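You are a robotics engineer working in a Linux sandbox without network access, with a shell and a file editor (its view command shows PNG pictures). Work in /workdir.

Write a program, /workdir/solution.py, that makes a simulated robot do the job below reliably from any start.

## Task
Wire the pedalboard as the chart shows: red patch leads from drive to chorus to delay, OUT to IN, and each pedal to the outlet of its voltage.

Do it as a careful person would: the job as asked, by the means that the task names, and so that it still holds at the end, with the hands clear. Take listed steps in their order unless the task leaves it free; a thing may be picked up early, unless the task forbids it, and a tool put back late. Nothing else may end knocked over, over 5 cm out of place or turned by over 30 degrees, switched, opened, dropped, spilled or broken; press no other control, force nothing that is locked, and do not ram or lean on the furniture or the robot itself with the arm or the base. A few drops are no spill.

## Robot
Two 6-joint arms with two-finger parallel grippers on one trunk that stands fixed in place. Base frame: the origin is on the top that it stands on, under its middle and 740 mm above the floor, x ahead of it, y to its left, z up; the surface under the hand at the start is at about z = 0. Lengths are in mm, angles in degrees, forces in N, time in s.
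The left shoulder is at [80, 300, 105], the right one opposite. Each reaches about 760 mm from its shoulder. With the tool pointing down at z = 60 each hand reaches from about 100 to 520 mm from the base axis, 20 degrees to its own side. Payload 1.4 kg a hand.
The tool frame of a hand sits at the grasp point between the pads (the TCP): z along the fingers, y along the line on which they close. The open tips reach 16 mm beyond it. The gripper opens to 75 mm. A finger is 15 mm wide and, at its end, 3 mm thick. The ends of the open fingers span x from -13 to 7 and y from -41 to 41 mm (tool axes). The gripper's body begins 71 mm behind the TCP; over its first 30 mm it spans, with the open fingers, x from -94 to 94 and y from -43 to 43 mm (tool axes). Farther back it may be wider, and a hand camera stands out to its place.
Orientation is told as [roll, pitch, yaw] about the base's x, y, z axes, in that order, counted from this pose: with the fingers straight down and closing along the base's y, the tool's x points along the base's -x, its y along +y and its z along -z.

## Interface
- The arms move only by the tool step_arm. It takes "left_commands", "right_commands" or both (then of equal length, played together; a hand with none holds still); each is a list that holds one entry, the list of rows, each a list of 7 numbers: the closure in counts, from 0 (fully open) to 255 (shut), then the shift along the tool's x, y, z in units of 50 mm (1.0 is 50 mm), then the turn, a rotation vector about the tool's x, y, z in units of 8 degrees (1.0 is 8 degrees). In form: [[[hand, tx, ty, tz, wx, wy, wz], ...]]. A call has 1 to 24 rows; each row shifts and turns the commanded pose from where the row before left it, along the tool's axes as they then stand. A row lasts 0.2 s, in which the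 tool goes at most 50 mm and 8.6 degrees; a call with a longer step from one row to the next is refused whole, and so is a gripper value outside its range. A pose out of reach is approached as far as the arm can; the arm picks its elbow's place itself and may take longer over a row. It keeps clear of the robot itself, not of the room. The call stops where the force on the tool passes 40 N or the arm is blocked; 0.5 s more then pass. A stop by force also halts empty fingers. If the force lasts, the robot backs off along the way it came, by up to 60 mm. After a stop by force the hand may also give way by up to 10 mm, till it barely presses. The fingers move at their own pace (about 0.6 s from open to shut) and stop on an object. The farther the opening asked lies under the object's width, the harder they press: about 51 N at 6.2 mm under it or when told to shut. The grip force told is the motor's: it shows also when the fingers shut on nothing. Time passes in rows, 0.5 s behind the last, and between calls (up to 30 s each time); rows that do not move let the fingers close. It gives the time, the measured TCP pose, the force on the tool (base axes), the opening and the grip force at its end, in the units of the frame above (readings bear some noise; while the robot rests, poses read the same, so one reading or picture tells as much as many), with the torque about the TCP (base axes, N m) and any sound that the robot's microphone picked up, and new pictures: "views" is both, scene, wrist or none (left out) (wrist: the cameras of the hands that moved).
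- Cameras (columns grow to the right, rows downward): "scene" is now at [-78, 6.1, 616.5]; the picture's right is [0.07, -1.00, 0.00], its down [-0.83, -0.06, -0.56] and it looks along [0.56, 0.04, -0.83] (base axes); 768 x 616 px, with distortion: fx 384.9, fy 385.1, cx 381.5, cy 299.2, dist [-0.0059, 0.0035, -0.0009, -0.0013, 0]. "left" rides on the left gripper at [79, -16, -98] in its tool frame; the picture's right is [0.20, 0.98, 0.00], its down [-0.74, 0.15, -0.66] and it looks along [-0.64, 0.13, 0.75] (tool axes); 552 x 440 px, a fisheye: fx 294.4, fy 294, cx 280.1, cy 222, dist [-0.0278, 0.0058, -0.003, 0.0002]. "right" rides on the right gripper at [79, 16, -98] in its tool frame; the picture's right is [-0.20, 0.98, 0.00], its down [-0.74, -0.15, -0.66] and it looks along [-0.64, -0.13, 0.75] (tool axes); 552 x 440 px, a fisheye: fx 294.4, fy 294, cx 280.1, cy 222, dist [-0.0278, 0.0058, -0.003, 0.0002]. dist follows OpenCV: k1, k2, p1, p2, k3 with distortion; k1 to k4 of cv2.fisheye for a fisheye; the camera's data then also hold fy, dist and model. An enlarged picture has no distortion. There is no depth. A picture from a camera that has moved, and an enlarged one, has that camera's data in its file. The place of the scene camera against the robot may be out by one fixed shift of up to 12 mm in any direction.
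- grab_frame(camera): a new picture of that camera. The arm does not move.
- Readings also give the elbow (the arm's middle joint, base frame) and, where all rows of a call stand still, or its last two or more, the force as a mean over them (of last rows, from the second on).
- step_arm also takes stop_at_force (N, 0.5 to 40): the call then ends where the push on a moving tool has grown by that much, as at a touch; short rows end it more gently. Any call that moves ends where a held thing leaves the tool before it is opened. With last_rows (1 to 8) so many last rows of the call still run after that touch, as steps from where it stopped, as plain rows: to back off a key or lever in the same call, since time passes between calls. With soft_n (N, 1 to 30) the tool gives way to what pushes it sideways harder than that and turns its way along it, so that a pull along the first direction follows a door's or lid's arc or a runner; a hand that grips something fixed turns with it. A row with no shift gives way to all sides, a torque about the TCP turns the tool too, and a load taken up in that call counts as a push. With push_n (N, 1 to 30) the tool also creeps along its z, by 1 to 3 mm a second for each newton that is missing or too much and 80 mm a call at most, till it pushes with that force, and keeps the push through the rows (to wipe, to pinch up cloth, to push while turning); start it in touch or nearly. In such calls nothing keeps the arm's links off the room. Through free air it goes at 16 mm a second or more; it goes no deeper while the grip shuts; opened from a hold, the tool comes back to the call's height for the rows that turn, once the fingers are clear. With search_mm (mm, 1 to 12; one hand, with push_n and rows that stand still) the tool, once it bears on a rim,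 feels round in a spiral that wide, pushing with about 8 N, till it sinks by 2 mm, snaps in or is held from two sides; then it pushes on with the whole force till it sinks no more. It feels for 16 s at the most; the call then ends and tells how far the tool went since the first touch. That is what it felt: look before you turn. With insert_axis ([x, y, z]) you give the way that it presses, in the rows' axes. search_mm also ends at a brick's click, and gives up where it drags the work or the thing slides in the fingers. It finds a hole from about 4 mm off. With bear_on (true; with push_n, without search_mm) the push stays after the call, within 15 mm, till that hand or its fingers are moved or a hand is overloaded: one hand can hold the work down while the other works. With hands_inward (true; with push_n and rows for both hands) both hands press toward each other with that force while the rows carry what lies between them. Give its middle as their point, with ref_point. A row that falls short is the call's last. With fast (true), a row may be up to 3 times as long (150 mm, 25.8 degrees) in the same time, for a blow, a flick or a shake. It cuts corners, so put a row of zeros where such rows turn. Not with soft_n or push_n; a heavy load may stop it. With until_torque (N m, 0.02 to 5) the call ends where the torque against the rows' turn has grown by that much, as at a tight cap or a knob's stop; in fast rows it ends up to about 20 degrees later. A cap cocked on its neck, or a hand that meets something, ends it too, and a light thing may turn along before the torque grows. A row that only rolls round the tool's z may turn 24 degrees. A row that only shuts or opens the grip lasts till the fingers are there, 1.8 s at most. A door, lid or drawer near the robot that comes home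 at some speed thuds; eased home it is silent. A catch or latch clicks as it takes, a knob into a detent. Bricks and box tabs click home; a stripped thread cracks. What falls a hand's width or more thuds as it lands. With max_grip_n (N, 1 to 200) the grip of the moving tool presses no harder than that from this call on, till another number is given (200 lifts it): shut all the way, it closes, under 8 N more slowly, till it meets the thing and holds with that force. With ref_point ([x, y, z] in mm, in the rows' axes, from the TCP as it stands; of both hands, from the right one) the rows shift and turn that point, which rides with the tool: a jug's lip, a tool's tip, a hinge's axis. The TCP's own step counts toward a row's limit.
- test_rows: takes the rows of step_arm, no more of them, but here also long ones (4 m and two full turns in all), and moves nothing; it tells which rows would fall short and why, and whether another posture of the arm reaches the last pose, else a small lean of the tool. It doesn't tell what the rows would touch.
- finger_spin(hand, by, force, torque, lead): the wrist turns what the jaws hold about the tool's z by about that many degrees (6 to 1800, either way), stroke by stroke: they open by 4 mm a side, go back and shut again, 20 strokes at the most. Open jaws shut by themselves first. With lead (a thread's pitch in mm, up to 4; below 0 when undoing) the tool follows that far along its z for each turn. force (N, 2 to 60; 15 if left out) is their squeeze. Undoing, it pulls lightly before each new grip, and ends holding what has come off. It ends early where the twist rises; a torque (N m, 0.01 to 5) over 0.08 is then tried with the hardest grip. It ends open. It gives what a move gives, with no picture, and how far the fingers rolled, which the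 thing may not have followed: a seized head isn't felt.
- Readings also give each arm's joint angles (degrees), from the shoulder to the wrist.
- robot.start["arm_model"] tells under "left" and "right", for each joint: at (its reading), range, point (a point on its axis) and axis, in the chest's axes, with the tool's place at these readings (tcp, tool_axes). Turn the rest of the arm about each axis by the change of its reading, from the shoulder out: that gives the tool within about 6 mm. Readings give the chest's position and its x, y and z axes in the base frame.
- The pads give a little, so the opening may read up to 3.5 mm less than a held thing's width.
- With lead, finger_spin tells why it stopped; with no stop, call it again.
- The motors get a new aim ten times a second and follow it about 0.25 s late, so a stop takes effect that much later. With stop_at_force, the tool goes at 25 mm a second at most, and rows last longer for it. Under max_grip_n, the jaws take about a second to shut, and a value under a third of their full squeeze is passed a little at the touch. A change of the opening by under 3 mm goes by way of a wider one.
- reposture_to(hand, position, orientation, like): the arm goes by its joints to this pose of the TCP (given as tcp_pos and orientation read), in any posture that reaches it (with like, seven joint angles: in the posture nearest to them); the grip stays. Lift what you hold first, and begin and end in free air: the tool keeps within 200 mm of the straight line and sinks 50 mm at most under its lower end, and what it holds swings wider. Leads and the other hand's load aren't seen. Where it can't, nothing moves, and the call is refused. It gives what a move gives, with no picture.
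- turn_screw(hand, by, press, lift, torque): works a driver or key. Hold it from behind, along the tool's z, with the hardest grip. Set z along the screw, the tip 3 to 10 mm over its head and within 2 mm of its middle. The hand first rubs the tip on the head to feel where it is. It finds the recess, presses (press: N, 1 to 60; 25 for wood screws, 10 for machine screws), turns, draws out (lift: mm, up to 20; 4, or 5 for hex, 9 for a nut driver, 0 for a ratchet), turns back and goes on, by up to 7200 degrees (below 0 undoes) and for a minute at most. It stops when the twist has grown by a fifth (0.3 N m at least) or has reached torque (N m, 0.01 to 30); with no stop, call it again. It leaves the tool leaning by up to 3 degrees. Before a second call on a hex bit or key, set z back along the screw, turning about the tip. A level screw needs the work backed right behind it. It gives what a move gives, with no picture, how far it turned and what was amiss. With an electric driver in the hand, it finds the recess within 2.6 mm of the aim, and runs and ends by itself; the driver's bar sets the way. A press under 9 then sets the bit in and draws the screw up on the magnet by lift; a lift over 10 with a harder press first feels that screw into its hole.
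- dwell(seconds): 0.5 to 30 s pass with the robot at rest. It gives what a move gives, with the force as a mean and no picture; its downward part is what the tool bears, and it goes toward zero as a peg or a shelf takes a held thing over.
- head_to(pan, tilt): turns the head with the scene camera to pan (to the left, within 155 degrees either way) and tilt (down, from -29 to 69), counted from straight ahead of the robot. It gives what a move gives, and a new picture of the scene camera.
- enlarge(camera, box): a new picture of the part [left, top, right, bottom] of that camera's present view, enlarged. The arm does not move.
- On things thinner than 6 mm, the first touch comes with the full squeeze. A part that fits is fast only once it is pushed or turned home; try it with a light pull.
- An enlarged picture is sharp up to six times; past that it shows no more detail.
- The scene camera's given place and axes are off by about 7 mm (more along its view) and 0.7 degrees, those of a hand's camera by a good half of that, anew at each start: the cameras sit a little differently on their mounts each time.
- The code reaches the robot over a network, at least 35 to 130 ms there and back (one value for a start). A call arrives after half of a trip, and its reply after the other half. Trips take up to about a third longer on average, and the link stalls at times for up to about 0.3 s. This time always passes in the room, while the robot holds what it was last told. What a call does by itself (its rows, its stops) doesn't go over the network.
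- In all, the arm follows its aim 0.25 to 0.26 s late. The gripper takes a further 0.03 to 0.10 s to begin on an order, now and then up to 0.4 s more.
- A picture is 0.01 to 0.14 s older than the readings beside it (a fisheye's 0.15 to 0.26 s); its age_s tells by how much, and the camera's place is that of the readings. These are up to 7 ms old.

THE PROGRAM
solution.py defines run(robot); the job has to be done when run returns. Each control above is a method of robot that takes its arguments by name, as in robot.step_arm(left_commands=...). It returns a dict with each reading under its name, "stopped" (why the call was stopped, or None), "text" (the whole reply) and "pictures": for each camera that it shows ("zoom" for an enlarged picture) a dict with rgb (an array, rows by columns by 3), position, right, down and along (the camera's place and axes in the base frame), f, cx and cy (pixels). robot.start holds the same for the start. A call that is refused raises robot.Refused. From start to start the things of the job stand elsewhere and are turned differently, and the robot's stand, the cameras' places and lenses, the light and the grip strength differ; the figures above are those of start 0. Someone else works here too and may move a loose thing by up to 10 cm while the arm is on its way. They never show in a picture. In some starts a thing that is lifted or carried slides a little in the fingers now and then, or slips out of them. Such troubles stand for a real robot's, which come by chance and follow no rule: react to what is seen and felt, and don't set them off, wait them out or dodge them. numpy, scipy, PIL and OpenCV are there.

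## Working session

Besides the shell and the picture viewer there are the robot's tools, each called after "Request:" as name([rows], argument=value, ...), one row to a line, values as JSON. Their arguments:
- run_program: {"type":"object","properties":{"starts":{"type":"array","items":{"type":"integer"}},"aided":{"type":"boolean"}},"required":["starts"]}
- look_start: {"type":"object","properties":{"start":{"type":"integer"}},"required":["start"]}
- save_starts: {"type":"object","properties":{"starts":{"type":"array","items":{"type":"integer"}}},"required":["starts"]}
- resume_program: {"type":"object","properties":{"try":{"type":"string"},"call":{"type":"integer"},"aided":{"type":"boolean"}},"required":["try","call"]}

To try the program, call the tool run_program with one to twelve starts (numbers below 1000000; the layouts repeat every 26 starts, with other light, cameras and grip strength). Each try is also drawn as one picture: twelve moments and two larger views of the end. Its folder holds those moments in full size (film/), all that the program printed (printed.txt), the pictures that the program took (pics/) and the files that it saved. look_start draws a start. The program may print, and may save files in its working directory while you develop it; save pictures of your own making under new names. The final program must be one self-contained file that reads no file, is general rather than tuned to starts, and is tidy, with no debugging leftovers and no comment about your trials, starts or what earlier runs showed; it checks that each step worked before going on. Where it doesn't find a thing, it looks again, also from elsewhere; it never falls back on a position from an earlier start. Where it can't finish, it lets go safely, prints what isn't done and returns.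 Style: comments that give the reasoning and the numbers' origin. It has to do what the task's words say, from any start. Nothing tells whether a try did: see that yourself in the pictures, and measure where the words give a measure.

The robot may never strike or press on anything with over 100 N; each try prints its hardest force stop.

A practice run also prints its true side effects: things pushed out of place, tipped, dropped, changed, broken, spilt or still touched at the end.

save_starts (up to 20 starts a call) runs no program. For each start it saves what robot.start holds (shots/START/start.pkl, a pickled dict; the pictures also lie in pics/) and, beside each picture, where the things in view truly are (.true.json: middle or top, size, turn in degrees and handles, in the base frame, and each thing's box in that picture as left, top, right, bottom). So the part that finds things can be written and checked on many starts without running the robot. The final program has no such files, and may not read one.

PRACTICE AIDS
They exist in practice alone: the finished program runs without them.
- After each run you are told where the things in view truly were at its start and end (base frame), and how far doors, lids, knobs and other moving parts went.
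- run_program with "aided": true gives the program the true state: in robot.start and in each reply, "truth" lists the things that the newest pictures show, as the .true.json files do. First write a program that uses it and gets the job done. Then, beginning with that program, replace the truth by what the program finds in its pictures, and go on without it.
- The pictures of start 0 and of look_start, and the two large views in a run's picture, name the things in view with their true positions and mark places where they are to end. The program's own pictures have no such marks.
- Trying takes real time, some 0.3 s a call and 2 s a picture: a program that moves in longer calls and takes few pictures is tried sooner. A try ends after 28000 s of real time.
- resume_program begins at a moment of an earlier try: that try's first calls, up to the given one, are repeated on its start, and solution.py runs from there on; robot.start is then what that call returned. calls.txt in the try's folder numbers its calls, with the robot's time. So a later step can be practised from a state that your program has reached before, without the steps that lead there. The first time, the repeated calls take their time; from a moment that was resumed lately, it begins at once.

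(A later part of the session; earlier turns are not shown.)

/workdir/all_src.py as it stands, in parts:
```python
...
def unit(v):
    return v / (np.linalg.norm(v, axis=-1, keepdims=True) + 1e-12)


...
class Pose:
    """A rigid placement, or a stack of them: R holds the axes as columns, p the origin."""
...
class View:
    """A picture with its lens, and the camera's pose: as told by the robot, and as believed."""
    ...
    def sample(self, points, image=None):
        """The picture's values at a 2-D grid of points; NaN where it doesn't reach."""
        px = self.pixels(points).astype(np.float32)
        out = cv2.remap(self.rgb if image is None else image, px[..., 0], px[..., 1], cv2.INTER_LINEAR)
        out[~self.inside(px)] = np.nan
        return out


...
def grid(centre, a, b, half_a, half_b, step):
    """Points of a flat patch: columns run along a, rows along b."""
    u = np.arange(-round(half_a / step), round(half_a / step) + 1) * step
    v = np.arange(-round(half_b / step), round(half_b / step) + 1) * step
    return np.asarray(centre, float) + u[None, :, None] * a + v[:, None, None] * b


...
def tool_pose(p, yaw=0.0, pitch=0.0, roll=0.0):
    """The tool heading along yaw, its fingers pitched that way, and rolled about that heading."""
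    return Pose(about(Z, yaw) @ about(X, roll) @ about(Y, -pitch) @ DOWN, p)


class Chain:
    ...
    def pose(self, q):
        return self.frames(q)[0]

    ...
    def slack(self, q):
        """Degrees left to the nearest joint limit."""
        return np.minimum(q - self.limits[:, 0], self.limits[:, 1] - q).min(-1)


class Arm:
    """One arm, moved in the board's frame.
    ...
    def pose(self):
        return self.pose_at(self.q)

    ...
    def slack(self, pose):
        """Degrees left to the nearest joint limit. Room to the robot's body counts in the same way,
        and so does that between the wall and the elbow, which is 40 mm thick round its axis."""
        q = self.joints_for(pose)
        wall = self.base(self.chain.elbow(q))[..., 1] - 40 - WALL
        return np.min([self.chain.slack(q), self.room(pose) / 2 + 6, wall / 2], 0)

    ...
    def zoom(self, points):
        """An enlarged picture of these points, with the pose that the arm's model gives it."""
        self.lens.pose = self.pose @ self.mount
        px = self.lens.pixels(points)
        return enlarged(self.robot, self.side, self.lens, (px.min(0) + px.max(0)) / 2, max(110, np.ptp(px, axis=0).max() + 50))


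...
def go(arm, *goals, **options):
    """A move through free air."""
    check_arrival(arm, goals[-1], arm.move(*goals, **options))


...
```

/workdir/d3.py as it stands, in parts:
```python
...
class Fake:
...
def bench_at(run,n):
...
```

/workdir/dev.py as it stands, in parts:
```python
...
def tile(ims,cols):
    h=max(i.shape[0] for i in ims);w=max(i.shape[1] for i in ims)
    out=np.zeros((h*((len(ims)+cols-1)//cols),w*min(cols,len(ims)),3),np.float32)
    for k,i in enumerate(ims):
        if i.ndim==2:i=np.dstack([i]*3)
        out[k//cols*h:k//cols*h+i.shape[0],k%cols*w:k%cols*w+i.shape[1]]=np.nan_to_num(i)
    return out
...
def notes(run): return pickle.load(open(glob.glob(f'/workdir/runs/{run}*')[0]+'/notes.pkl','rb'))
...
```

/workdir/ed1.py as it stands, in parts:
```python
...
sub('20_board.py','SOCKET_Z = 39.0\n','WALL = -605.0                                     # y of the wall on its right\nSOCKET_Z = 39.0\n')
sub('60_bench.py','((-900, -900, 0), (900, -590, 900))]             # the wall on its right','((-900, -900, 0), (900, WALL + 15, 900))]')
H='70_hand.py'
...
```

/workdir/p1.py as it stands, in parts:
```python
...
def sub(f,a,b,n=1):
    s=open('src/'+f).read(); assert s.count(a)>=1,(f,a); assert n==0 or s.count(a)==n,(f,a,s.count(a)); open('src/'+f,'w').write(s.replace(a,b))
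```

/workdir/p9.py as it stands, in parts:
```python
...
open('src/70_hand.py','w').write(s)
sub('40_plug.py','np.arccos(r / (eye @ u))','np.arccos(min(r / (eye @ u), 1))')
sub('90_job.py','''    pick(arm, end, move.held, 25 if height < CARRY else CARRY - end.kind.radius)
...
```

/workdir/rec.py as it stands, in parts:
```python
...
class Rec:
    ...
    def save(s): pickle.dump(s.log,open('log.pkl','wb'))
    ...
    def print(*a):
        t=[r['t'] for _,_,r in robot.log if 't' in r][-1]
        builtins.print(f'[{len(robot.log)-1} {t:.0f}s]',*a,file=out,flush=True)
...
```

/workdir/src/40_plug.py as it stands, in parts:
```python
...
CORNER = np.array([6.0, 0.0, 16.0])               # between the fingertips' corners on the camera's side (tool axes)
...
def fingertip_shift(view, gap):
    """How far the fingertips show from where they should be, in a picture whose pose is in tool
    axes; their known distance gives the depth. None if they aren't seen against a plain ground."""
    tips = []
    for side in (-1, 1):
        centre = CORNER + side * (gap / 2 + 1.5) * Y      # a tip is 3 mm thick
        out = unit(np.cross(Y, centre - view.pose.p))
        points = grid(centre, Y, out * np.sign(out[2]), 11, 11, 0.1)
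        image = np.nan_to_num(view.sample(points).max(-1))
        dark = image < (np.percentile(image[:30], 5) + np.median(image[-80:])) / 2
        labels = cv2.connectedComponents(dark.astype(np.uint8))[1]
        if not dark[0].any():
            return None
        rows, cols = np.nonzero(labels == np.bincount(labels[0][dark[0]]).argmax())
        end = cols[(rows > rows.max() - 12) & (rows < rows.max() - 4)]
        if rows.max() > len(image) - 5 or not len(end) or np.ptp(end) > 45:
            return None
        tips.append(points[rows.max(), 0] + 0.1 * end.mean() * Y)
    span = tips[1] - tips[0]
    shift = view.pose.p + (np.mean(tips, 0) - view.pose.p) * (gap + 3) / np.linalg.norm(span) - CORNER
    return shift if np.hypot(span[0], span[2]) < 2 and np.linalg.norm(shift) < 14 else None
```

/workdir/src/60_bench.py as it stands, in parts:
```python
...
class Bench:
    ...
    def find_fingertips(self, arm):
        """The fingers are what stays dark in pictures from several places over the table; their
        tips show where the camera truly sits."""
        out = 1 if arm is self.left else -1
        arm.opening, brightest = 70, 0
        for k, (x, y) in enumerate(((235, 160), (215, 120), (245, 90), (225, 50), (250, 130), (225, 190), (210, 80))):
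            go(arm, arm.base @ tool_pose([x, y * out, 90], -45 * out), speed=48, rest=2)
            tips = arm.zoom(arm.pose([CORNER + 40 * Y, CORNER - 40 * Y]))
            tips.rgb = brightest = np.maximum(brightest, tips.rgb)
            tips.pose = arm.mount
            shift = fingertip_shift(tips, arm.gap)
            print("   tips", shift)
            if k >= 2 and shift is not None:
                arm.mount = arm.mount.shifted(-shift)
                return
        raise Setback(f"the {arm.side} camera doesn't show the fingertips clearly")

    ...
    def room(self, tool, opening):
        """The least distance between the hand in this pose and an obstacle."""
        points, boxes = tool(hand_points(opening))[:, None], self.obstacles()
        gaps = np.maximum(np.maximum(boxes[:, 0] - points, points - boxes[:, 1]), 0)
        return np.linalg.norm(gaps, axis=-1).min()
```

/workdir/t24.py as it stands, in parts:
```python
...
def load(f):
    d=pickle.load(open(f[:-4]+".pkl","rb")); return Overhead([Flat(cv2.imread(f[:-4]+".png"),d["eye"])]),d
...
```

```bash
cd /workdir && cat src/90_job.py; cat rec.py; cat d3.py; cat t54.py
```

```text
# ---------------------------------------------------------------------------------------------
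# The job
# ---------------------------------------------------------------------------------------------
# A connection is a kind of lead and two sockets. It begins at the right one, which leaves the other
# plug free on the left. The red leads come first, as the power leads will lie across them. Of those
# the drive's leads, so that no fixed cable takes up the slack of the longest run.
PATCHES = [(PATCH, ("delay", IN), ("chorus", OUT)), (PATCH, ("chorus", IN), ("drive", OUT))]
STEPS = 60                                        # three times what the job takes with a setback at every other plug


def lies_in(zone, end):
    return end.kind is BARREL and end.seen is not None and zone[cells(end.seen.middle + 8 * Y[:2])]


def crosses(zone, end):
    """Does a good part of this power lead's cable lie in the zone?"""
    return end.kind is BARREL and end.seen is not None and end.traced < UNTRACED and zone[cells(end.cable)].mean() > 0.2


def hooked(end):
    """Does the board hold this lead? Leads lie folded in two. If the fold is lost from sight under
    the deck, and so far in that it reaches the cheek at the board's end, it may go round that."""
    x, y = end.seen.at(end.kind.length + end.kind.cable / 2)
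    return end.traced == UNTRACED and x > BOARD[0][0] and y < BOARD[0][1] + 15


def runs_to_board(bench, end):
    """Does a cable of this lead reach the board within half its length?"""
    edge = distances(bench.overhead.board)
    return any(edge[cells(e.cable[:int(e.kind.cable / 2 / LINK)])].min() < 4 for e in (end, end.mate) if e.seen)


def on_the_supply(bench):
    """Where a cable lies across the blank strip between the supply's name and its voltages, if one does."""
    y, half, _, top, _ = BOXES["supply"]
    strip = grid([26, y, top + BARREL.cable_radius], Y, X, half - 4, 3, 0.5)
    shade = np.nan_to_num(bench.views[1].sample(strip)).max(-1).min(0)
    return strip[len(strip) // 2, shade < 0.5 * np.median(shade)]


def best_of(moves):
    """The cheapest move that keeps the arm clear of the robot itself."""
    return next((move for move in sorted(moves, key=lambda move: move.cost) if move.arm.clears(move.tools)), None)


def off_the_supply(bench, loose):
    """A move that draws a lead off the supply, if it lies over it with its plugs behind the board.
    None if there is no need."""
    ends = [end for end in loose if end.seen and end.seen.middle[0] > BOARD[1][0] and end.tried.count("tow") < 2]
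    on_cable = on_the_supply(bench)
    if not ends or not len(on_cable):
        return None
    end, pinch = max(ends, key=lambda end: end.seen.middle[1]), on_cable[len(on_cable) // 2]
    tools = [fingers_at(pinch - BARREL.cable_radius * Z, 0, 5), fingers_at([-40, BOARD[0][1] - 130, 0], 0, 5)]
    return Move(0, "tow", end, bench.right, tools, opening=25, spot=Lying(BARREL, tools[1].p + 170 * unit(X + Y / 2), 25))


def make_room(bench, loose):
    """A move that gets a power plug out of where a red loop is going to cover it. None if there is no need."""
    for end in sorted((end for end in loose if lies_in(PATCH_ZONE, end)), key=lambda end: end.seen.middle[1]):
        if len(end.tried + end.mate.tried) < 5:
            ground = Ground(bench, end, None, PATCH_ZONE)
            moves = list(itertools.islice(ground.tows(lies_in(PATCH_ZONE, end.mate)), 8))
            if not any(move.cost < 14 for move in moves):
                moves += ground.all_carries()
            move = best_of(moves)
            if move:
                return move
    return None


def against(end):
    """What speaks against beginning a connection with this end."""
    plug, mate = end.seen, end.mate.seen or end.seen
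    if end.kind is PATCH:                         # the right plug of the lead that lies farther right
        left = (mate.middle - plug.middle) @ way_of(plug.yaw + 90) < 0
        return 8 * left + (plug.middle + mate.middle) @ [0.02, 0.05] + 4 * (end.mate.seen is None)
    return 0.5 * end.traced                       # a cable that can be traced all along is in no knot


def begin(bench, ends, link, reserved=None):
    """The best move towards beginning a connection with one of these ends. A free power lead is
    hoisted on the way. reserved: where its other plug must not wait."""
    moves = []
    for doubt, end in sorted(((against(end), end) for end in ends), key=lambda choice: choice[0]):
        if not any(move.cost < doubt for move in moves):
            mates = None
            if end.kind is BARREL and not end.caught:
                mates = Ground(bench, end.mate, *((link[2], PATCH_ZONE) if reserved is None else (None, reserved)))
            for move in Ground(bench, end, link[1], PATCH_ZONE * (end.kind is BARREL)).moves(mates):
                move.cost += doubt
                moves.append(move)
    return best_of(moves)


def finish(bench, link):
    """The best move towards the second socket of a connection. If a power lead's second plug is out
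    of sight, in doubt or hard to get at, the lead is better drawn out by its first, and laid anew."""
    first, socket = next((bench.filled[a], b) for a, b in (link[1:], link[:0:-1]) if a in bench.filled)
    end = first.mate
    ground = Ground(bench, end, socket, PATCH_ZONE * (end.kind is BARREL))
    move = best_of(ground.moves()) if end.seen else None
    if end.kind is BARREL and not end.caught and first.tried.count("redo") < 2 and not (move and move.cost < 16):
        arm = Ground(bench, first, first.socket).takers[-1]
        cost, spot, path = ground.pay_out(arm, first.socket)
        if cost < NEVER:
            return Move(0, "redo", first, arm, [], held=ground.grip, socket=first.socket, spot=spot, path=path)
    return move


def clear_front(bench):
    """A move that gets a power lead out of the red leads' way; None if there is no need. It is put
    into the supply, and its other plug waits where the arms can hand it over, or else on the right.
    A lead that the board holds goes to the delay at once, before it is dragged any farther under
    the deck: that run is the shortest and passes no red loop."""
    loose = [end for end in bench.ends if not end.socket]
    spare = [end for end in loose if (lies_in(FRONT, end) or crosses(FRONT, end)) and not end.mate.socket]
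    drive, chorus, delay = bench.feeds
    links = [link for link in bench.feeds if not bench.plugs_in(link)]
    at_board = [end for end in spare if runs_to_board(bench, end)]
    draped = at_board if len(on_the_supply(bench)) else []
    caught = [end for end in spare if end.caught or (end in at_board and not draped and hooked(end))]
    free = [end for end in draped or spare if end not in caught]
    move = off_the_supply(bench, loose)
    if not move and bench.plugs_in(delay) == 1 and any(end.caught and end.mate.socket for end in loose):
        move = finish(bench, delay)
    if not move and caught and delay in links:
        for end in caught:
            end.caught = end.mate.caught = True
        move = begin(bench, [end for end in spare if end.caught], delay)
    if not move and free:
        alone = all(end in (spare[0], spare[0].mate) for end in spare)
        link = chorus if chorus in links and not alone else links[0]
        move = begin(bench, free, link, None if link is drive else FRONT)
    return move or make_room(bench, loose)


def next_move(bench, link):
    """The best move towards a connection; None if there is none to be seen."""
    if bench.plugs_in(link):
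        return finish(bench, link)
    spare = [end for end in bench.ends if end.kind is link[0] and end.seen and not (end.socket or end.mate.socket)]
    return (link[0] is PATCH and clear_front(bench)) or begin(bench, spare, link)


def search(bench, link):
    """A plug that is needed isn't in sight. Look down with the hand cameras where it was and where
    its cable leads; failing that, tow the cable to draw the plug out of its hiding place."""
    lost = [end for end in bench.ends if end.kind is link[0] and not end.socket and not end.seen]
    places = [end.mate.cable[-1] for end in lost if end.mate.seen] + [end.places[-1].middle for end in lost if end.places]
    if any(not end.mate.seen for end in lost):
        places += [np.array(place) for place in itertools.product((-200.0, -80.0), (150, 0, -150, -300))] + [np.array([90.0, -340])]
    print("SEARCH", places)
    bench.look([place for k, place in enumerate(places) if not k or apart(place[None], np.array(places[:k])) > 50])
    move = next_move(bench, link)
    for end in sorted(lost, key=lambda end: not end.mate.socket):
        if not move and not end.seen and end.mate.seen and len(end.mate.cable) > 10:
            # Act as if the plug lay where the trace from the other end becomes unsure.
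            sure = (Ground(bench, end).doubts(end.mate.cable) < 20).sum()
            line = end.cable = end.mate.cable[:max(sure, 36)][::-1]
            yaw = heading(line[0] - line[2])
            end.seen = Lying(end.kind, line[0] + (end.kind.body / 2 + 10) * way_of(yaw), yaw)
            move = best_of(itertools.islice(Ground(bench, end).tows(length=len(line) * LINK), 8))
    return move


def detour(move):
    """The poses that a plug passes on its way from the table, and the height at which it travels."""
    end, plug = move.end, move.end.seen
    if move.what == "plug" and end.kind is PATCH and not end.mate.socket:
        # The stiff red lead moves as a U. Drawn in low from the left, its other plug lags on that side.
        ways = (plug_pose([x, SOCKETS[move.socket][1] + aside, 30], 0)
                for aside in (100, 70, 40) for x in (min(plug.middle[0] + 30, -90), -90, -65, -45))
        via = [way for way in ways if move.arm.slack(way @ move.held.inv()) > 12][:1]
        if plug.middle[1] < SOCKETS[move.socket][1] - 20:         # on the way there it has to clear a finished loop
            via = [raised(way, CARRY) for way in via] + via
        return via, SOCKET_Z + 10 if via else CARRY
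    # A plug from beside the board goes round the corner rather than drag its cable over the boxes.
    return [plug_pose([-50, plug.middle[1], CARRY], plug.yaw)] * int(plug.middle[0] > -20 and move.path is None), CARRY


def perform(bench, move):
    end, arm, plug, held = move.end, move.arm, move.end.seen, move.held
    end.tried.append(move.what)
    print("STEP", move.what, bench.ends.index(end), end.seen.middle, round(end.seen.yaw), arm.side, "cost", round(move.cost, 1),
          move.socket, move.spot and (move.spot.middle.round().tolist(), round(move.spot.yaw)),
          (move.tools[0](CORNER)[:2].round().tolist(), move.tools[-1](CORNER)[:2].round().tolist()) if move.what == "tow" else
          ("pitch", round(np.degrees(np.arcsin(move.held.R[2, 0]))), "rev" * bool(move.held.R[0, 0] > 0)))
    note("move", what=move.what, path=move.path, spot=move.spot and (move.spot.middle, move.spot.yaw))
    via, height = detour(move)
    bench.misses.append(move.tools[0](CORNER)[:2] if move.tools else plug.middle)
    if move.what == "redo":
        Plugging(bench, arm, end, move.socket, held).pull_out()
    else:
        arm.opening = move.opening or Ground(bench, end).opening(move)
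        if move.what == "tow":
            tow(arm, end, move.tools[0], move.tools[-1])
            end.places.append(move.spot)
            bench.misses.pop()
            return
        held = pick(bench, arm, end, move.tools[0], move.held, (via[0].p[2] if via else CARRY) - end.kind.radius)
    try:
        if move.what == "carry":
            lay(arm, end, move.held, move.spot, via)
        else:
            if socket_strain(arm, end.kind, move.socket, held) == NEVER:
                raise Setback(f"the {end.kind.name} plug sits too askew in the {arm.side} hand")
            if move.path is not None:
                hoist(arm, end, hoisting_place(bench, arm))
                bench.paid_out(end, move.spot)
                pay_out(arm, end, move.path)
            plugging = Plugging(bench, arm, end, move.socket, held)
            plugging.approach(via, height)
            plugging.insert()
    except Setback:
        print("   first", __import__("sys").exc_info()[1])
        if arm.holding and arm.gap > 3 and not end.socket:        # lay it where it is easy to take again
            sink(bench, arm)
            end.seen = plug
            spot = next((carry.spot for carry in Ground(bench, end, move.socket).carries(0, arm, arm.pose, move.held)), plug)
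            back = (arm.pose @ move.held).shifted(-20 * X)
            lay(arm, end, move.held, spot, [back, raised(back, CARRY)])
        raise
    bench.misses.pop()


def hands_off(bench):
    """After a setback: lower what a hand still holds, let go and rise."""
    for arm in bench.arms:
        if not arm.parked:
            try:
                if arm.holding:
                    sink(bench, arm)
                tip = arm.pose(CORNER)
                if arm.holding and tip[2] > 20 and distances(bench.overhead.board)[cells(tip)] > 30:
                    arm.move(arm.pose.shifted((5 - tip[2]) * Z), speed=20, free=False)
                let_go(arm)
            except (Setback, bench.robot.Refused) as trouble:
                print("Setback in letting go:", trouble)


def reseat(bench, end, depth):
    """Take a plugged end again, and push it home."""
    held = grip_on(end.kind, end.kind.grips[0], 20)
    arm = min(bench.arms, key=lambda arm: socket_strain(arm, end.kind, end.socket, held))
    print("STEP reseat", end.socket, depth)
    end.tried.append("reseat")
    plugging = Plugging(bench, arm, end, end.socket, held)
    plugging.take_again(end.kind.home if depth is None else depth)
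    plugging.press()
    let_go(arm)


def unseated(bench):
    """The plugged ends that don't show to be home, with their depths. The picture is good to 1.5 mm,
    so one that was heard or felt to go home gets twice that."""
    doubtful = {}
    for end, depth in bench.depths().items():
        if depth is not None and depth > end.kind.home - (3.0 if end.home else 1.5):
            end.home = True
        elif not (end.home and end.tried[-1:] == ["reseat"]):
            end.home, doubtful[end] = False, depth
    return doubtful


def off_the_robot(bench):
    """If a power lead's loop lies against the robot's foot, draw it towards the board and aside.
    Returns whether there was such a loop, and a place to pinch it."""
    maps, end = bench.overhead.maps, bench.filled["delay", POWER]
    ahead, aside, _ = np.moveaxis(bench.left.base.inv()(TABLE) - PLINTH * X, -1, 0)
    cables = (maps["solid"] > 0.5) & (ahead > 0) & (ahead < 110) & (np.abs(aside) < 215)      # between the shoulders
    parts = cv2.connectedComponents(cv2.dilate(cables.astype(np.uint8), disc(5)))[1] * cables
    near = ahead < 10
    loops = np.isin(parts, np.intersect1d(parts[near & cables], parts[ahead > 60]))
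    print("   nearest", ahead[cables & (distances(~cables) > 1)].min(initial=110))
    if not loops.any() or end.tried.count("tow") > 3:
        return False
    points, tips, options = TABLE[loops][::3, :2], TABLE[loops & near][:, :2], []
    for yaw, arm, shift in itertools.product(range(-120, 121, 15), bench.arms, (-60, 60)):
        line = points[:, None] + np.arange(-10, 11, 2.0)[:, None] * way_of(yaw)
        beside = np.mean([cables[cells(line + off * way_of(yaw + 90))].mean(1) for off in (-11, -8, -5, 5, 8, 11)], 0)
        tools = [fingers_at((points + pull) @ [X, Y], yaw, 5) for pull in ([0, 0], [50, shift])]
        costs = (10 * (1 - cables[cells(line)].mean(1)) + 30 * beside + apart(points, tips) / 30 + (shift > 0)
                 + sum(strain(arm, tool) for tool in tools) + bench.missed(points))
        options.append((costs.min(), arm, [Pose(tool.R, tool.p[costs.argmin()]) for tool in tools]))
    move = best_of(Move(cost, "tow", end, arm, tools) for cost, arm, tools in options if cost < NEVER)
    if move:
        print("STEP loop", 0, move.arm.side, "cost", move.cost, [tool(CORNER) for tool in move.tools])
        end.tried.append("tow")
        bench.misses.append(move.tools[0](CORNER)[:2])
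        move.arm.opening = opening_for(BARREL.cable_radius)
        tow(move.arm, end, *move.tools)
    return bool(move)


def advance(bench):
    """Take the job one step on from a fresh look. Returns False when no step is left to take."""
    bench.look()
    note("look", bench=bench)
    for arm in bench.arms:
        if len(arm.sights) < 2:
            bench.calibrate(arm)
            return True
    filled = bench.filled.values()
    if len(filled) == len(bench.ends) or not all(end.home for end in filled):
        for end, depth in unseated(bench).items():
            if end.tried.count("reseat") < 3:
                reseat(bench, end, depth)
                return True
    for link in PATCHES + bench.feeds:
        move = bench.plugs_in(link) < 2 and (next_move(bench, link) or search(bench, link))
        if move:
            perform(bench, move)
            return True
    return len(filled) == len(bench.ends) and off_the_robot(bench)


def run(robot):
    bench = Bench(robot)
    for _ in range(STEPS):
        try:
            if not advance(bench):
                break
        except Exception as trouble:              # a refused call or a fit that fails is a setback like the others
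            print("   trace", "" if isinstance(trouble, Setback) else __import__("traceback").format_exc())
            print("Setback:", trouble)
            hands_off(bench)
    for arm in bench.arms:
        try:
            arm.park()
        except (Setback, robot.Refused) as trouble:
            print(f"The {arm.side} arm isn't parked:", trouble)
    seated = [socket for socket, end in bench.filled.items() if end.home]
    print("   DONE" if len(seated) == 10 else "   STUCK")
    if not bench.feeds:
        print("Not done: the power leads.")
    for kind, *sockets in PATCHES + bench.feeds:
        if not all(socket in seated for socket in sockets):
            print(f"Not done: the {kind.name} lead between the {sockets[0][0]} and the {sockets[1][0]}.")
import pickle, glob as _glob, os as _os
def _loadlog(run):
    d=_glob.glob(f'/workdir/runs/{run}*')[0]
    log=pickle.load(open(d+'/log.pkl','rb'))
    fs={}
    for f in sorted(_glob.glob(d+'/pics/*.png'),key=lambda f:int(_os.path.basename(f).split('_')[0])):
        fs.setdefault(f[:-4].split('_')[-1],[]).append(f)
    for n,k,r in log[::-1]:
        for c,p in r.get('pictures',{}).items():
            if 'file' not in p: p['file']=fs[c].pop()
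    return log
class Rec:
    def __init__(s,robot,resume=None):
        s.robot=robot; s.Refused=robot.Refused; s.old=[]
        if resume:
            s.old=_loadlog(resume[0])[:resume[1]+1]; s.start=s.fat(s.old.pop(0)[2])
        else: s.start=robot.start
        s.log=[('start',{},s.slim(s.start))]
    def fat(s,r):
        return dict(r,pictures={c:dict(p,rgb=cv2.imread(p['file'])[:,:,::-1].copy()) for c,p in r['pictures'].items()})
    def slim(s,r):
        return {k:({c:{a:b for a,b in p.items() if a!='rgb'} for c,p in v.items()} if k=='pictures' else v) for k,v in r.items()}
    def __getattr__(s,n):
        def f(**k):
            if s.old:
                n0,k,r=s.old.pop(0); assert n0==n,(n0,n,len(s.log)); r=s.fat(r)
            else: r=getattr(s.robot,n)(**k)
            s.log.append((n,k,s.slim(r))); return r
        return f
    def save(s): pickle.dump(s.log,open('log.pkl','wb'))
def _top(o,plugs=(),lines=()):
    im=np.ascontiguousarray(o.rgb.copy())
    P=lambda p:tuple(int(v) for v in cells(p)[::-1])
    for k,l in enumerate(lines):
        if l is not None:
            for p in l[::2]: cv2.circle(im,P(p),1,[(0,255,255),(255,0,255),(255,255,0),(255,255,255),(80,160,255)][k//2%5],-1)
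    for p in plugs:
        if p: cv2.line(im,P(p.at(0.)),P(p.at(p.kind.length)),(0,255,0),1); cv2.circle(im,P(p.at(0.)),2,(0,255,0),-1)
    im=np.ascontiguousarray(im[::-1,::-1])
    for k,p in enumerate(plugs):
        if p:
            c=P(p.at(-8.)); cv2.putText(im,'%d'%k,(im.shape[1]-c[0],im.shape[0]-c[1]),0,.45,(255,255,255),1)
    return im.clip(0,255).astype(np.uint8)
_run=run
def run(robot):
    global print, note
    import builtins, traceback, time
    np.set_printoptions(precision=1,suppress=True,linewidth=200)
    robot=Rec(robot,globals().get('RESUME'))
    out=open('out.txt','w'); notes=[]
    plain=lambda v:(v.R,v.p) if isinstance(v,Pose) else v
    def print(*a):
        t=[r['t'] for _,_,r in robot.log if 't' in r][-1]
        builtins.print(f'[{len(robot.log)-1} {t:.0f}s]',*a,file=out,flush=True)
    def note(what_,bench=None,**k):
        n=len(robot.log)-1
        if bench:
            cv2.imwrite(f'top_{n:03d}.jpg',_top(bench.overhead,[e.seen for e in bench.ends],[None if e.socket else e.cable for e in bench.ends])[...,::-1])
            k=dict(caught=[e.caught for e in bench.ends],traced=[e.traced for e in bench.ends],mates=[bench.ends.index(e.mate) for e in bench.ends],sure=[e.sureness for e in bench.ends],scene=bench.scene.pose,base=bench.left.base,sockets=[e.socket for e in bench.ends],errors=[a.errors for a in bench.arms],
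                ends=[(e.seen and (e.seen.middle,e.seen.yaw,e.seen.score),e.cable,[t if isinstance(t,str) else (t[0],t[1].side) for t in e.tried],e.home) for e in bench.ends])
            print('look base',bench.left.base.p[:2],round(heading(bench.left.base.R[:,0]),1),[None if e.socket else e.seen and round(float(e.seen.score),2) for e in bench.ends],'mates',' '.join(f'{k}-{bench.ends.index(e.mate)}:{e.sureness:.0f}' for k,e in enumerate(bench.ends) if k<bench.ends.index(e.mate)))
        notes.append((what_,n,{a:plain(b) for a,b in k.items()}))
    try: _run(robot)
    except Exception: print(traceback.format_exc())
    finally: robot.save(); pickle.dump(notes,open('notes.pkl','wb'))
if 'INJECT' in globals():
    _nts=pickle.load(open(_glob.glob(f'/workdir/runs/{INJECT[0]}*')[0]+'/notes.pkl','rb'))
    _looks=[(i,k) for w,i,k in _nts if w=='look']
    RESUME=(INJECT[0],_looks[2][0]); _advance=advance; _state=[]
    def advance(bench):
        if len(bench.robot.log)>_looks[1][0]+3 and not _state:
            _state.append(1); bench.look(); bench.robot.old=[]
            k=[k for i,k in _looks if i==INJECT[1]][0]
            for e,s,(seen,cable,tried,home) in zip(bench.ends,k['sockets'],k['ends']):
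                e.socket=s; e.seen=seen and Lying(e.kind,*seen); e.places=[e.seen]*bool(seen); e.home=home; e.cable=None
            for e,h,m in zip(bench.ends,k['caught'],k['mates']): e.caught=h; e.mate=bench.ends[m]
            for kd in (PATCH,BARREL): bench.beliefs[kd].clear(); bench.beliefs[kd][frozenset(frozenset((e,e.mate)) for e in bench.ends if e.kind is kd)]=0
            r=bench.robot.dwell(seconds=0.5)
            for arm in bench.arms: arm.take(r); arm.reset_command()
        return _advance(bench)
from d2 import *
class Fake:
    def __init__(s,start): s.start=start
    def test_rows(s,**k): return {'text':''}
_logs={}
def bench_at(run,n):
    "the bench at the look that ended with call n"
    run=run.replace('/','_start')
    if run not in _logs: _logs.clear(); _logs[run]=loadlog(run),notes(run)
    log,nts=_logs[run]; st=log[0][2]; st=dict(st,pictures={c:dict(p,rgb=cv2.imread(p['file'])[:,:,::-1]) for c,p in st['pictures'].items()})
    b=Bench(Fake(st)); k=[k for w,i,k in nts if w=='look' and i==n][0]
    zs=[pic(log,j) for j in [i for i in range(n+1) if log[i][0]=='enlarge' and log[i][1]['camera']=='scene' and log[i][1]['box'][2]-log[i][1]['box'][0]>200][-3:]]
    w=[i for i in range(n+1) if log[i][0]=='head_to' or log[i][0]=='grab_frame' and log[i][1]['camera']=='scene'][-1]
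    vs=zs+[pic(log,w)]
    for v in vs: v.pose=Pose(*k['scene'])
    b.scene=vs[-1]; b.views=vs; b.overhead=Overhead(vs); b.truth=log[w][2].get('truth')
    for arm in b.arms: arm.base=Pose(*k['base'])
    for e,s in zip(b.ends,k['sockets']): e.socket=s
    if 'mates' in k:
        for e,m,c,t,s in zip(b.ends,k['mates'],k['caught'],k['traced'],k['sure']): e.mate=b.ends[m]; e.caught=c; e.traced=t; e.sureness=s
        for e,(seen,cable,tried,home) in zip(b.ends,k['ends']):
            e.seen=seen and Lying(e.kind,*seen); e.places=[e.seen]*bool(seen); e.cable=cable; e.home=home; e.tried=[t if isinstance(t,str) else (t[0],getattr(b,t[1])) for t in tried]
    else:
        for kind in (PATCH,BARREL):
            es=[e for e in b.ends if e.kind is kind]
            if not all(e.socket for e in es): identify(b.overhead,es,{e:b.projected(e) for e in es if e.socket},b.beliefs[kind])
    for arm,err in zip(b.arms,k.get('errors',[])): arm.errors=err
    return b
def desc(b,m):
    if m is None: return None
    e=m.end
    return (m.what,b.ends.index(e),e.seen.middle.round().tolist(),round(e.seen.yaw),m.arm.side[0],round(float(m.cost),1),m.socket,m.spot and (m.spot.middle.round().tolist(),round(m.spot.yaw)),(m.tools[0](CORNER)[:2].round().tolist(),m.tools[-1](CORNER)[:2].round().tolist()) if m.what=='tow' else '')
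from d3 import *
import time
for a in sys.argv[1:]:
    r,calls=a.split(':')
    looks=[i for w,i,k in notes(r.replace('/','_start')) if w=='look']
    for c in calls.split(','):
        n=[i for i in looks if i<=int(c)][-1]
        b=bench_at(r,n); t=time.time()
        link=next(l for l in CHART if b.plugs_in(l)<2)
        print(r,n,desc(b,next_move(b,link)),round(time.time()-t,1),flush=True)
```

```bash
cd /workdir && cat t61.py && cat p1.py && cat dev.py d2.py && ls runs | tail -40
```

```text
from d3 import *
def parts(view, gap):
    tips = [];w=[]
    for side in (-1, 1):
        centre = CORNER + side * (gap / 2 + 1.5) * Y
        out = unit(np.cross(Y, centre - view.pose.p))
        points = grid(centre, Y, out * np.sign(out[2]), 11, 11, 0.1)
        image = np.nan_to_num(view.sample(points).max(-1))
        dark = image < (np.percentile(image[:30], 5) + np.median(image[-80:])) / 2
        labels = cv2.connectedComponents(dark.astype(np.uint8))[1]
        rows, cols = np.nonzero(labels == np.bincount(labels[0][dark[0]]).argmax())
        end = cols[(rows > rows.max() - 12) & (rows < rows.max() - 4)]
        w+=[rows.max(),end.mean(),np.ptp(end)]
        tips.append(points[rows.max(), 0] + 0.1 * end.mean() * Y)
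    span = tips[1] - tips[0]
    shift = view.pose.p + (np.mean(tips, 0) - view.pose.p) * (gap + 3) / np.linalg.norm(span) - CORNER
    return np.r_[w,np.hypot(span[0], span[2]),shift]
res=[];names=[]
for d in sorted(glob.glob('runs/03[0-5]_*')+glob.glob('runs/02[1-9]_*')):
    try: log=loadlog(d[5:])
    except Exception: continue
    if 'left' not in log[0][2]['pictures']: continue
    st=log[0][2]; st=dict(st,pictures={c:dict(p,rgb=cv2.imread(p['file'])[:,:,::-1]) for c,p in st['pictures'].items()})
    for side in ('left','right'):
        arm=Arm(Fake(st),side); zs=[i for i,l in enumerate(log) if l[0]=='enlarge' and l[1]['camera']==side][:3]
        if len(zs)<3 or zs[2]-zs[0]>6: continue
        v=pic(log,zs[2]); v.rgb=np.max([pic(log,i).rgb for i in zs],0); v.pose=arm.mount
        res.append(parts(v,log[zs[2]-1][2][side+'_finger_gap'])); names.append(d[5:]+side)
res=np.array(res); np.set_printoptions(precision=2,suppress=True,linewidth=200)
print(len(res)); print(res.mean(0)); print(res.std(0)); print(res.min(0)); print(res.max(0))
for k in np.argsort(-res[:,6])[:6]: print(names[k],res[k])
print([ (n,r) for n,r in zip(names,res) if '252' in n])
import re
def sub(f,a,b,n=1):
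    s=open('src/'+f).read(); assert s.count(a)>=1,(f,a); assert n==0 or s.count(a)==n,(f,a,s.count(a)); open('src/'+f,'w').write(s.replace(a,b))
import glob, pickle, json, sys, os
_src=''.join(open(f).read() for f in sorted(glob.glob('/workdir/src/*.py')))
open('/workdir/all_src.py','w').write(_src)
exec(compile(_src,'/workdir/all_src.py','exec'))
np.set_printoptions(precision=2,suppress=True,linewidth=220)
def loadpic(f):
    f=f[:-4] if f.endswith('.png') else f
    p=json.load(open(f+'.json')); p['rgb']=cv2.imread(f+'.png')[:,:,::-1].copy(); return p
_r=open('/workdir/rec.py').read();exec(_r[:_r.index('class Rec')]);loadlog=_loadlog
def V(p):
    if 'rgb' not in p: p=dict(p,rgb=cv2.imread(p['file'])[:,:,::-1].copy())
    return View(p)
def save(im,name='a'):
    cv2.imwrite(f'/workdir/v/{name}.png',np.nan_to_num(im).clip(0,255).astype(np.uint8)[...,::-1] if im.ndim==3 else np.nan_to_num(im).clip(0,255).astype(np.uint8))
def tile(ims,cols):
    h=max(i.shape[0] for i in ims);w=max(i.shape[1] for i in ims)
    out=np.zeros((h*((len(ims)+cols-1)//cols),w*min(cols,len(ims)),3),np.float32)
    for k,i in enumerate(ims):
        if i.ndim==2:i=np.dstack([i]*3)
        out[k//cols*h:k//cols*h+i.shape[0],k%cols*w:k%cols*w+i.shape[1]]=np.nan_to_num(i)
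    return out
def toolpose(r,h): return Pose(Rotation.from_euler('xyz',r[h+'_orientation'],degrees=True).as_matrix()@DOWN,r[h+'_tcp_pos'])
def draw_plug(v,kind,pose,tool=None,gap=0,col=(0,255,0),im=None):
    im=v.rgb.copy() if im is None else im
    pts,_,_=outline(kind,pose.inv()(v.pose.p))
    hid=behind_fingers((tool.inv()@pose)(pts),tool.inv()(v.pose.p),gap) if tool is not None else np.zeros(len(pts),bool)
    for p,hh in zip(v.pixels(pose(pts)),hid): cv2.circle(im,tuple(int(round(x)) for x in p),1,(0,0,255) if hh else col,-1)
    return im
def commands(log,h):
    "commanded pose after each call"
    cmd=toolpose(log[0][2],h); out={}
    for i,(n,k,r) in enumerate(log):
        if n=='step_arm' and h+'_commands' in k:
            for row in k[h+'_commands'][0]: cmd=cmd@Pose(turn(np.array(row[4:])*8),np.array(row[1:4])*50)
            out[i]=cmd
        if n=='step_arm' and r['stopped']: cmd=toolpose(r,h)
        if n=='reposture_to' and k['hand']==h: cmd=Pose(Rotation.from_euler('xyz',k['orientation'],degrees=True).as_matrix()@DOWN,k['position'])
    return out
def notes(run): return pickle.load(open(glob.glob(f'/workdir/runs/{run}*')[0]+'/notes.pkl','rb'))
def note(*a,**k): pass
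def pic(log,i):
    p=log[i][2]['pictures']; return V(next(iter(p.values())))
def labels_of(log):
    i=[i for i,l in enumerate(log) if l[0]=='head_to'][0]
    s=pic(log,i); B=find_board(s); s.pose=B.inv()@s.told; coarse_register(s,[12]*3+[.8]*3)
    zs=[pic(log,i+k) for k in (1,2,3)]
    for z in zs: z.pose=s.pose
    register(zs[:2],HOLES,[10]*3+[.5]*3,(8,3)); return print_marks(zs[:2]),zs
def look_of(run,n):
    log=loadlog(run); k=[k for w,i,k in notes(run) if w=='look' and i==n][0]
    vs=[pic(log,j) for j in [i for i in range(n+1) if log[i][0]=='enlarge' and log[i][1]['camera']=='scene'][-3:]]
    for v in vs: v.pose=Pose(*k['scene'])
    return Overhead(vs),vs,k
from dev import *
def scene_of(run):
    log=loadlog(run); pic=lambda i,c: V(log[i][2]['pictures'][c])
    s=pic(3,'scene'); B=find_board(s); s.pose=B.inv()@s.told; coarse_register(s,[12]*3+[.8]*3)
    zs=[pic(i,'zoom') for i in (4,5,6)]
    for z in zs: z.pose=s.pose
    register(zs[:2],HOLES,[10]*3+[.5]*3,(8,3)); s.pose=zs[2].pose=zs[0].pose
    return s,zs
def mosaic(views,step=1.0,z=3):
    g=grid([-40,-90,z],-Y,-X,440,300,step); out=np.full(g.shape,np.nan,np.float32)
    for v in views[::-1]:
        im=v.sample(g); ok=~np.isnan(im[...,0]); out[ok]=im[ok]
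    return out
def show_top(o,plugs=(),lines=(),crop=None,mask=False):
    im=np.ascontiguousarray(o.rgb.copy())
    if mask: im=np.ascontiguousarray(np.dstack([255*o.maps['red'],255*o.maps['black'],160*o.maps['hidden']]))
    P=lambda p:tuple(int(v) for v in cells(p)[::-1])
    for k,l in enumerate(lines):
        if l is not None:
            for p in l: cv2.circle(im,P(p),1,[(0,255,255),(255,0,255),(255,255,0),(255,255,255),(80,160,255)][k%5],-1)
    for p in plugs:
        cv2.line(im,P(p.at(0.)),P(p.at(p.kind.length)),(0,255,0),1); cv2.circle(im,P(p.at(0.)),2,(0,255,0),-1)
    im=np.ascontiguousarray(im[::-1,::-1])
    for p in plugs:
        c=P(p.at(-8.)); cv2.putText(im,'%.2f'%p.score,(im.shape[1]-c[0],im.shape[0]-c[1]),0,.4,(255,255,255),1)
    return im
030_start163
030_start164
030_start165
031_start164
032_start186
032_start190
033_start182
033_start183
033_start184
033_start185
033_start187
033_start188
033_start192
033_start193
033_start197
033_start201
034_start215
034_start217
034_start220
034_start221
034_start222
034_start224
034_start225
034_start226
034_start229
034_start231
034_start232
034_start233
035_start228
035_start230
035_start238
035_start242
035_start243
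035_start252
035_start255
035_start260
035_start262
035_start263
035_start265
035_start267
```

```bash
cd /workdir && cat > t62.py <<'EOF'
from d3 import *
ims=[];data=[]
for d in sorted(glob.glob('runs/03[0-5]_*')+glob.glob('runs/02[1-9]_*')):
    try: log=loadlog(d[5:])
    except Exception: continue
    if 'left' not in log[0][2]['pictures']: continue
    st=log[0][2]; st=dict(st,pictures={c:dict(p,rgb=cv2.imread(p['file'])[:,:,::-1]) for c,p in st['pictures'].items()})
    for side in ('left','right'):
        arm=Arm(Fake(st),side); zs=[i for i,l in enumerate(log) if l[0]=='enlarge' and l[1]['camera']==side][:3]
        if len(zs)<3 or zs[2]-zs[0]>6: continue
        v=pic(log,zs[2]); v.rgb=np.max([pic(log,i).rgb for i in zs],0); v.pose=arm.mount
        data.append((d[5:]+side,v.rgb.astype(np.uint8),{k:x for k,x in v.__dict__.items() if k not in('rgb','pose','told')},(arm.mount.R,arm.mount.p),log[zs[2]-1][2][side+'_finger_gap'],log[zs[2]][1]['box']))
        if any(s in d for s in ('252','150','127','124','228')): ims.append(cv2.resize(v.rgb,None,fx=.5,fy=.5))
pickle.dump(data,open('tips.pkl','wb'))
save(tile(ims,4)); print(len(data), data[0][-1], data[0][1].shape)
EOF
time python t62.py; time python t61.py
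```

```text
142 [172, 72, 387, 287] (552, 552, 3)
142
[108.92 103.06  36.27 108.48 113.42  36.49   0.42   0.75  -0.28  -1.47]
[26.2  30.96  3.39 24.87 27.83  4.42  0.78  4.2   2.22  4.7 ]
[ 54.    12.06  24.    50.    57.82  21.     0.    -7.84  -4.74 -14.53]
[174.   161.46  43.   174.   212.14  61.     5.7   14.08   4.99   9.81]
030_start150right [171.    12.06  32.   114.   125.31  34.     5.7   12.27  -1.43 -13.87]
021_start127left [112.    96.83  32.   165.   212.14  21.     5.3   12.2    1.52 -14.53]
022_start124right [166.    28.95  29.   127.   119.6   35.     3.9   10.86  -1.33 -10.86]
021_start124right [166.    28.95  29.   127.   119.6   35.     3.9   10.86  -1.33 -10.86]
035_start228right [172.    14.38  24.   153.   123.66  37.     1.9   13.27  -1.36 -12.3 ]
021_start132left [104.    69.98  35.   115.   105.72  41.     1.1    3.37  -2.92  -5.39]
[('035_start252left', array([174.  ,  83.55,  38.  , 174.  , 192.35,  46.  ,   0.  ,  14.08,   0.39, -11.99]))]
real	0m8.541s
user	0m8.046s
sys	0m0.648s

real	0m9.454s
user	0m9.054s
sys	0m0.620s
```

View /workdir/v/a.png

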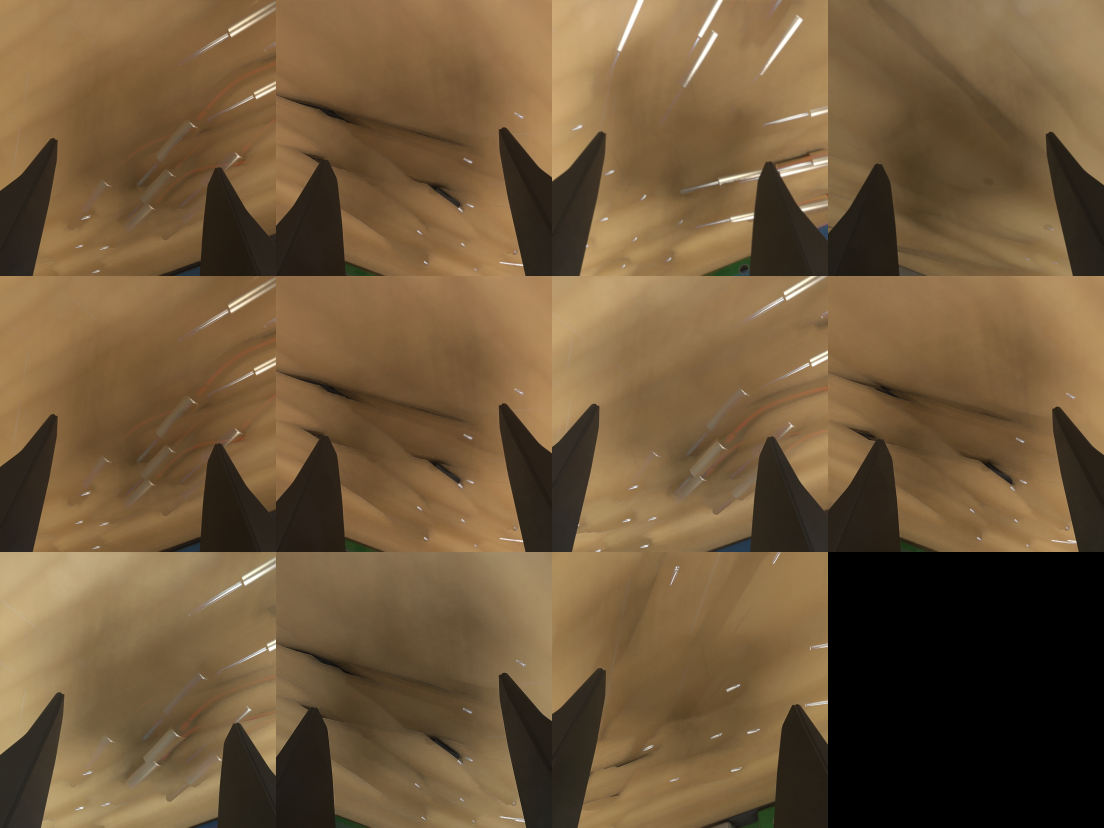

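```bash
cd /workdir && cp -r src src_old10 && cat > p70.py <<'EOF'
from p1 import sub
sub('40_plug.py','out * np.sign(out[2]), 11, 11, 0.1)','out * np.sign(out[2]), 15, 15, 0.1)')
sub('40_plug.py','np.ptp(end) > 45:','np.ptp(end) > 55:')
sub('40_plug.py','''    return shift if np.hypot(span[0], span[2]) < 2 and np.linalg.norm(shift) < 14 else None


''','''    return shift if np.hypot(span[0], span[2]) < 1.5 and np.linalg.norm(shift) < 30 else None
''')
sub('60_bench.py','''        tips show where the camera truly sits."""
        out = 1 if arm is self.left else -1
        arm.opening, brightest = 70, 0
        for k, (x, y) in enumerate(((235, 160), (215, 120), (245, 90), (225, 50), (250, 130), (225, 190), (210, 80))):
            go(arm, arm.base @ tool_pose([x, y * out, 90], -45 * out), speed=48, rest=2)
            tips = arm.zoom(arm.pose([CORNER + 40 * Y, CORNER - 40 * Y]))
            tips.rgb = brightest = np.maximum(brightest, tips.rgb)
            tips.pose = arm.mount
            shift = fingertip_shift(tips, arm.gap)
            print("   tips", shift)
            if k >= 2 and shift is not None:
''','''        tips show where the camera truly sits. A cable can stay dark as well, and pass for a tip's
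        end, so a further picture has to leave the result as it is."""
        out = 1 if arm is self.left else -1
        arm.opening, brightest, shift = 70, 0, None
        for k, (x, y, yaw) in enumerate(((235, 160, 45), (215, 120, 60), (245, 90, 35), (225, 50, 50),
                                         (250, 130, 30), (225, 190, 55), (210, 80, 45), (240, 150, 65))):
            go(arm, arm.base @ tool_pose([x, y * out, 90], -yaw * out), speed=48, rest=2)
            tips = arm.zoom(arm.pose([CORNER + 46 * Y, CORNER - 46 * Y]))
            tips.rgb = brightest = np.maximum(brightest, tips.rgb)
            tips.pose = arm.mount
            before, shift = shift, fingertip_shift(tips, arm.gap)
            print("   tips", shift)
            if k >= 3 and shift is not None and before is not None and np.linalg.norm(shift - before) < 1:
''')
EOF
PYTHONPATH=. python p70.py && cat > t63.py <<'EOF'
from d3 import *
data=pickle.load(open('tips.pkl','rb'))
res=[]
for name,rgb,d,m,gap,box in data:
    v=View.__new__(View); v.__dict__.update(d); v.rgb=rgb.astype(np.float32); v.pose=Pose(*m)
    s=fingertip_shift(v,gap)
    if s is None or np.linalg.norm(s)>13: print(name,s)
    else: res.append(s)
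print(len(res),np.mean(res,0),np.std(res,0))
b=bench_at('035/242',[i for w,i,k in notes('035_start242') if w=='look'][0])
for arm,out in ((b.left,1),(b.right,-1)):
    for x,y,yaw in ((235, 160, 45), (215, 120, 60), (245, 90, 35), (225, 50, 50),(250, 130, 30), (225, 190, 55), (210, 80, 45), (240, 150, 65)):
        t=arm.base @ tool_pose([x, y * out, 90], -yaw * out); print(arm.side,x,y,yaw,round(arm.slack(t),1),round(arm.room(t),1))
EOF
python t63.py; grep tips runs/035_start2{28,52}/out.txt | head -30
```

```text
021_start124right None
021_start127left None
022_start124right None
030_start144right [ 8.47 -3.68 -9.98]
030_start147right None
030_start150right None
034_start231left None
035_start228right None
035_start252left [ 14.07   0.39 -11.97]
133 [ 0.2  -0.25 -0.97] [3.48 2.25 4.14]
left 235 160 45 20.6 74.9
left 215 120 60 20.6 82.5
left 245 90 35 19.4 105.0
left 225 50 50 18.3 95.0
left 250 130 30 20.3 105.0
left 225 190 55 20.2 59.5
left 210 80 45 19.9 80.0
left 240 150 65 20.6 92.2
right 235 160 45 20.6 74.9
right 215 120 60 20.6 82.5
right 245 90 35 19.4 105.0
right 225 50 50 18.3 95.0
right 250 130 30 20.3 105.0
right 225 190 55 20.2 59.5
right 210 80 45 19.9 80.0
right 240 150 65 20.6 92.2
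runs/035_start228/out.txt:[8 14s]    tips [ 1.9  3.8 -7.1]
runs/035_start228/out.txt:[10 15s]    tips [ 1.9  3.8 -7.1]
runs/035_start228/out.txt:[12 17s]    tips [ 1.9  3.8 -7.1]
runs/035_start228/out.txt:[25 35s]    tips None
runs/035_start228/out.txt:[27 36s]    tips None
runs/035_start228/out.txt:[29 38s]    tips None
runs/035_start228/out.txt:[31 39s]    tips [10.2 -0.6 -8.5]
runs/035_start252/out.txt:[8 14s]    tips None
runs/035_start252/out.txt:[10 16s]    tips None
runs/035_start252/out.txt:[12 17s]    tips None
runs/035_start252/out.txt:[14 18s]    tips None
runs/035_start252/out.txt:[16 20s]    tips None
runs/035_start252/out.txt:[18 21s]    tips None
runs/035_start252/out.txt:[20 23s]    tips None
runs/035_start252/out.txt:[20 23s] Setback: the left camera doesn't show the fingertips clearly
runs/035_start252/out.txt:[29 35s]    tips None
runs/035_start252/out.txt:[31 36s]    tips None
runs/035_start252/out.txt:[33 38s]    tips None
runs/035_start252/out.txt:[35 39s]    tips None
runs/035_start252/out.txt:[37 40s]    tips None
runs/035_start252/out.txt:[39 42s]    tips None
runs/035_start252/out.txt:[41 43s]    tips None
runs/035_start252/out.txt:[41 43s] Setback: the left camera doesn't show the fingertips clearly
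runs/035_start252/out.txt:[50 55s]    tips None
runs/035_start252/out.txt:[52 57s]    tips None
runs/035_start252/out.txt:[54 58s]    tips None
runs/035_start252/out.txt:[56 59s]    tips None
runs/035_start252/out.txt:[58 61s]    tips None
runs/035_start252/out.txt:[60 62s]    tips None
runs/035_start252/out.txt:[62 64s]    tips None
```

```bash
cd /workdir && cat > t64.py <<'EOF'
from d3 import *
data=pickle.load(open('tips.pkl','rb')); ims=[]
for name,rgb,d,m,gap,box in data:
    if name not in ('021_start127left','030_start147right','034_start231left','035_start228right'): continue
    v=View.__new__(View); v.__dict__.update(d); v.rgb=rgb.astype(np.float32); v.pose=Pose(*m)
    for side in (-1,1):
        centre = CORNER + side * (gap / 2 + 1.5) * Y
        out = unit(np.cross(Y, centre - v.pose.p))
        points = grid(centre, Y, out * np.sign(out[2]), 15, 15, 0.1)
        image = np.nan_to_num(v.sample(points).max(-1))
        dark = image < (np.percentile(image[:30], 5) + np.median(image[-80:])) / 2
        ims+=[image,dark*255.]
save(tile(ims,4))
EOF
python t64.py
```

```text
(no output)
```

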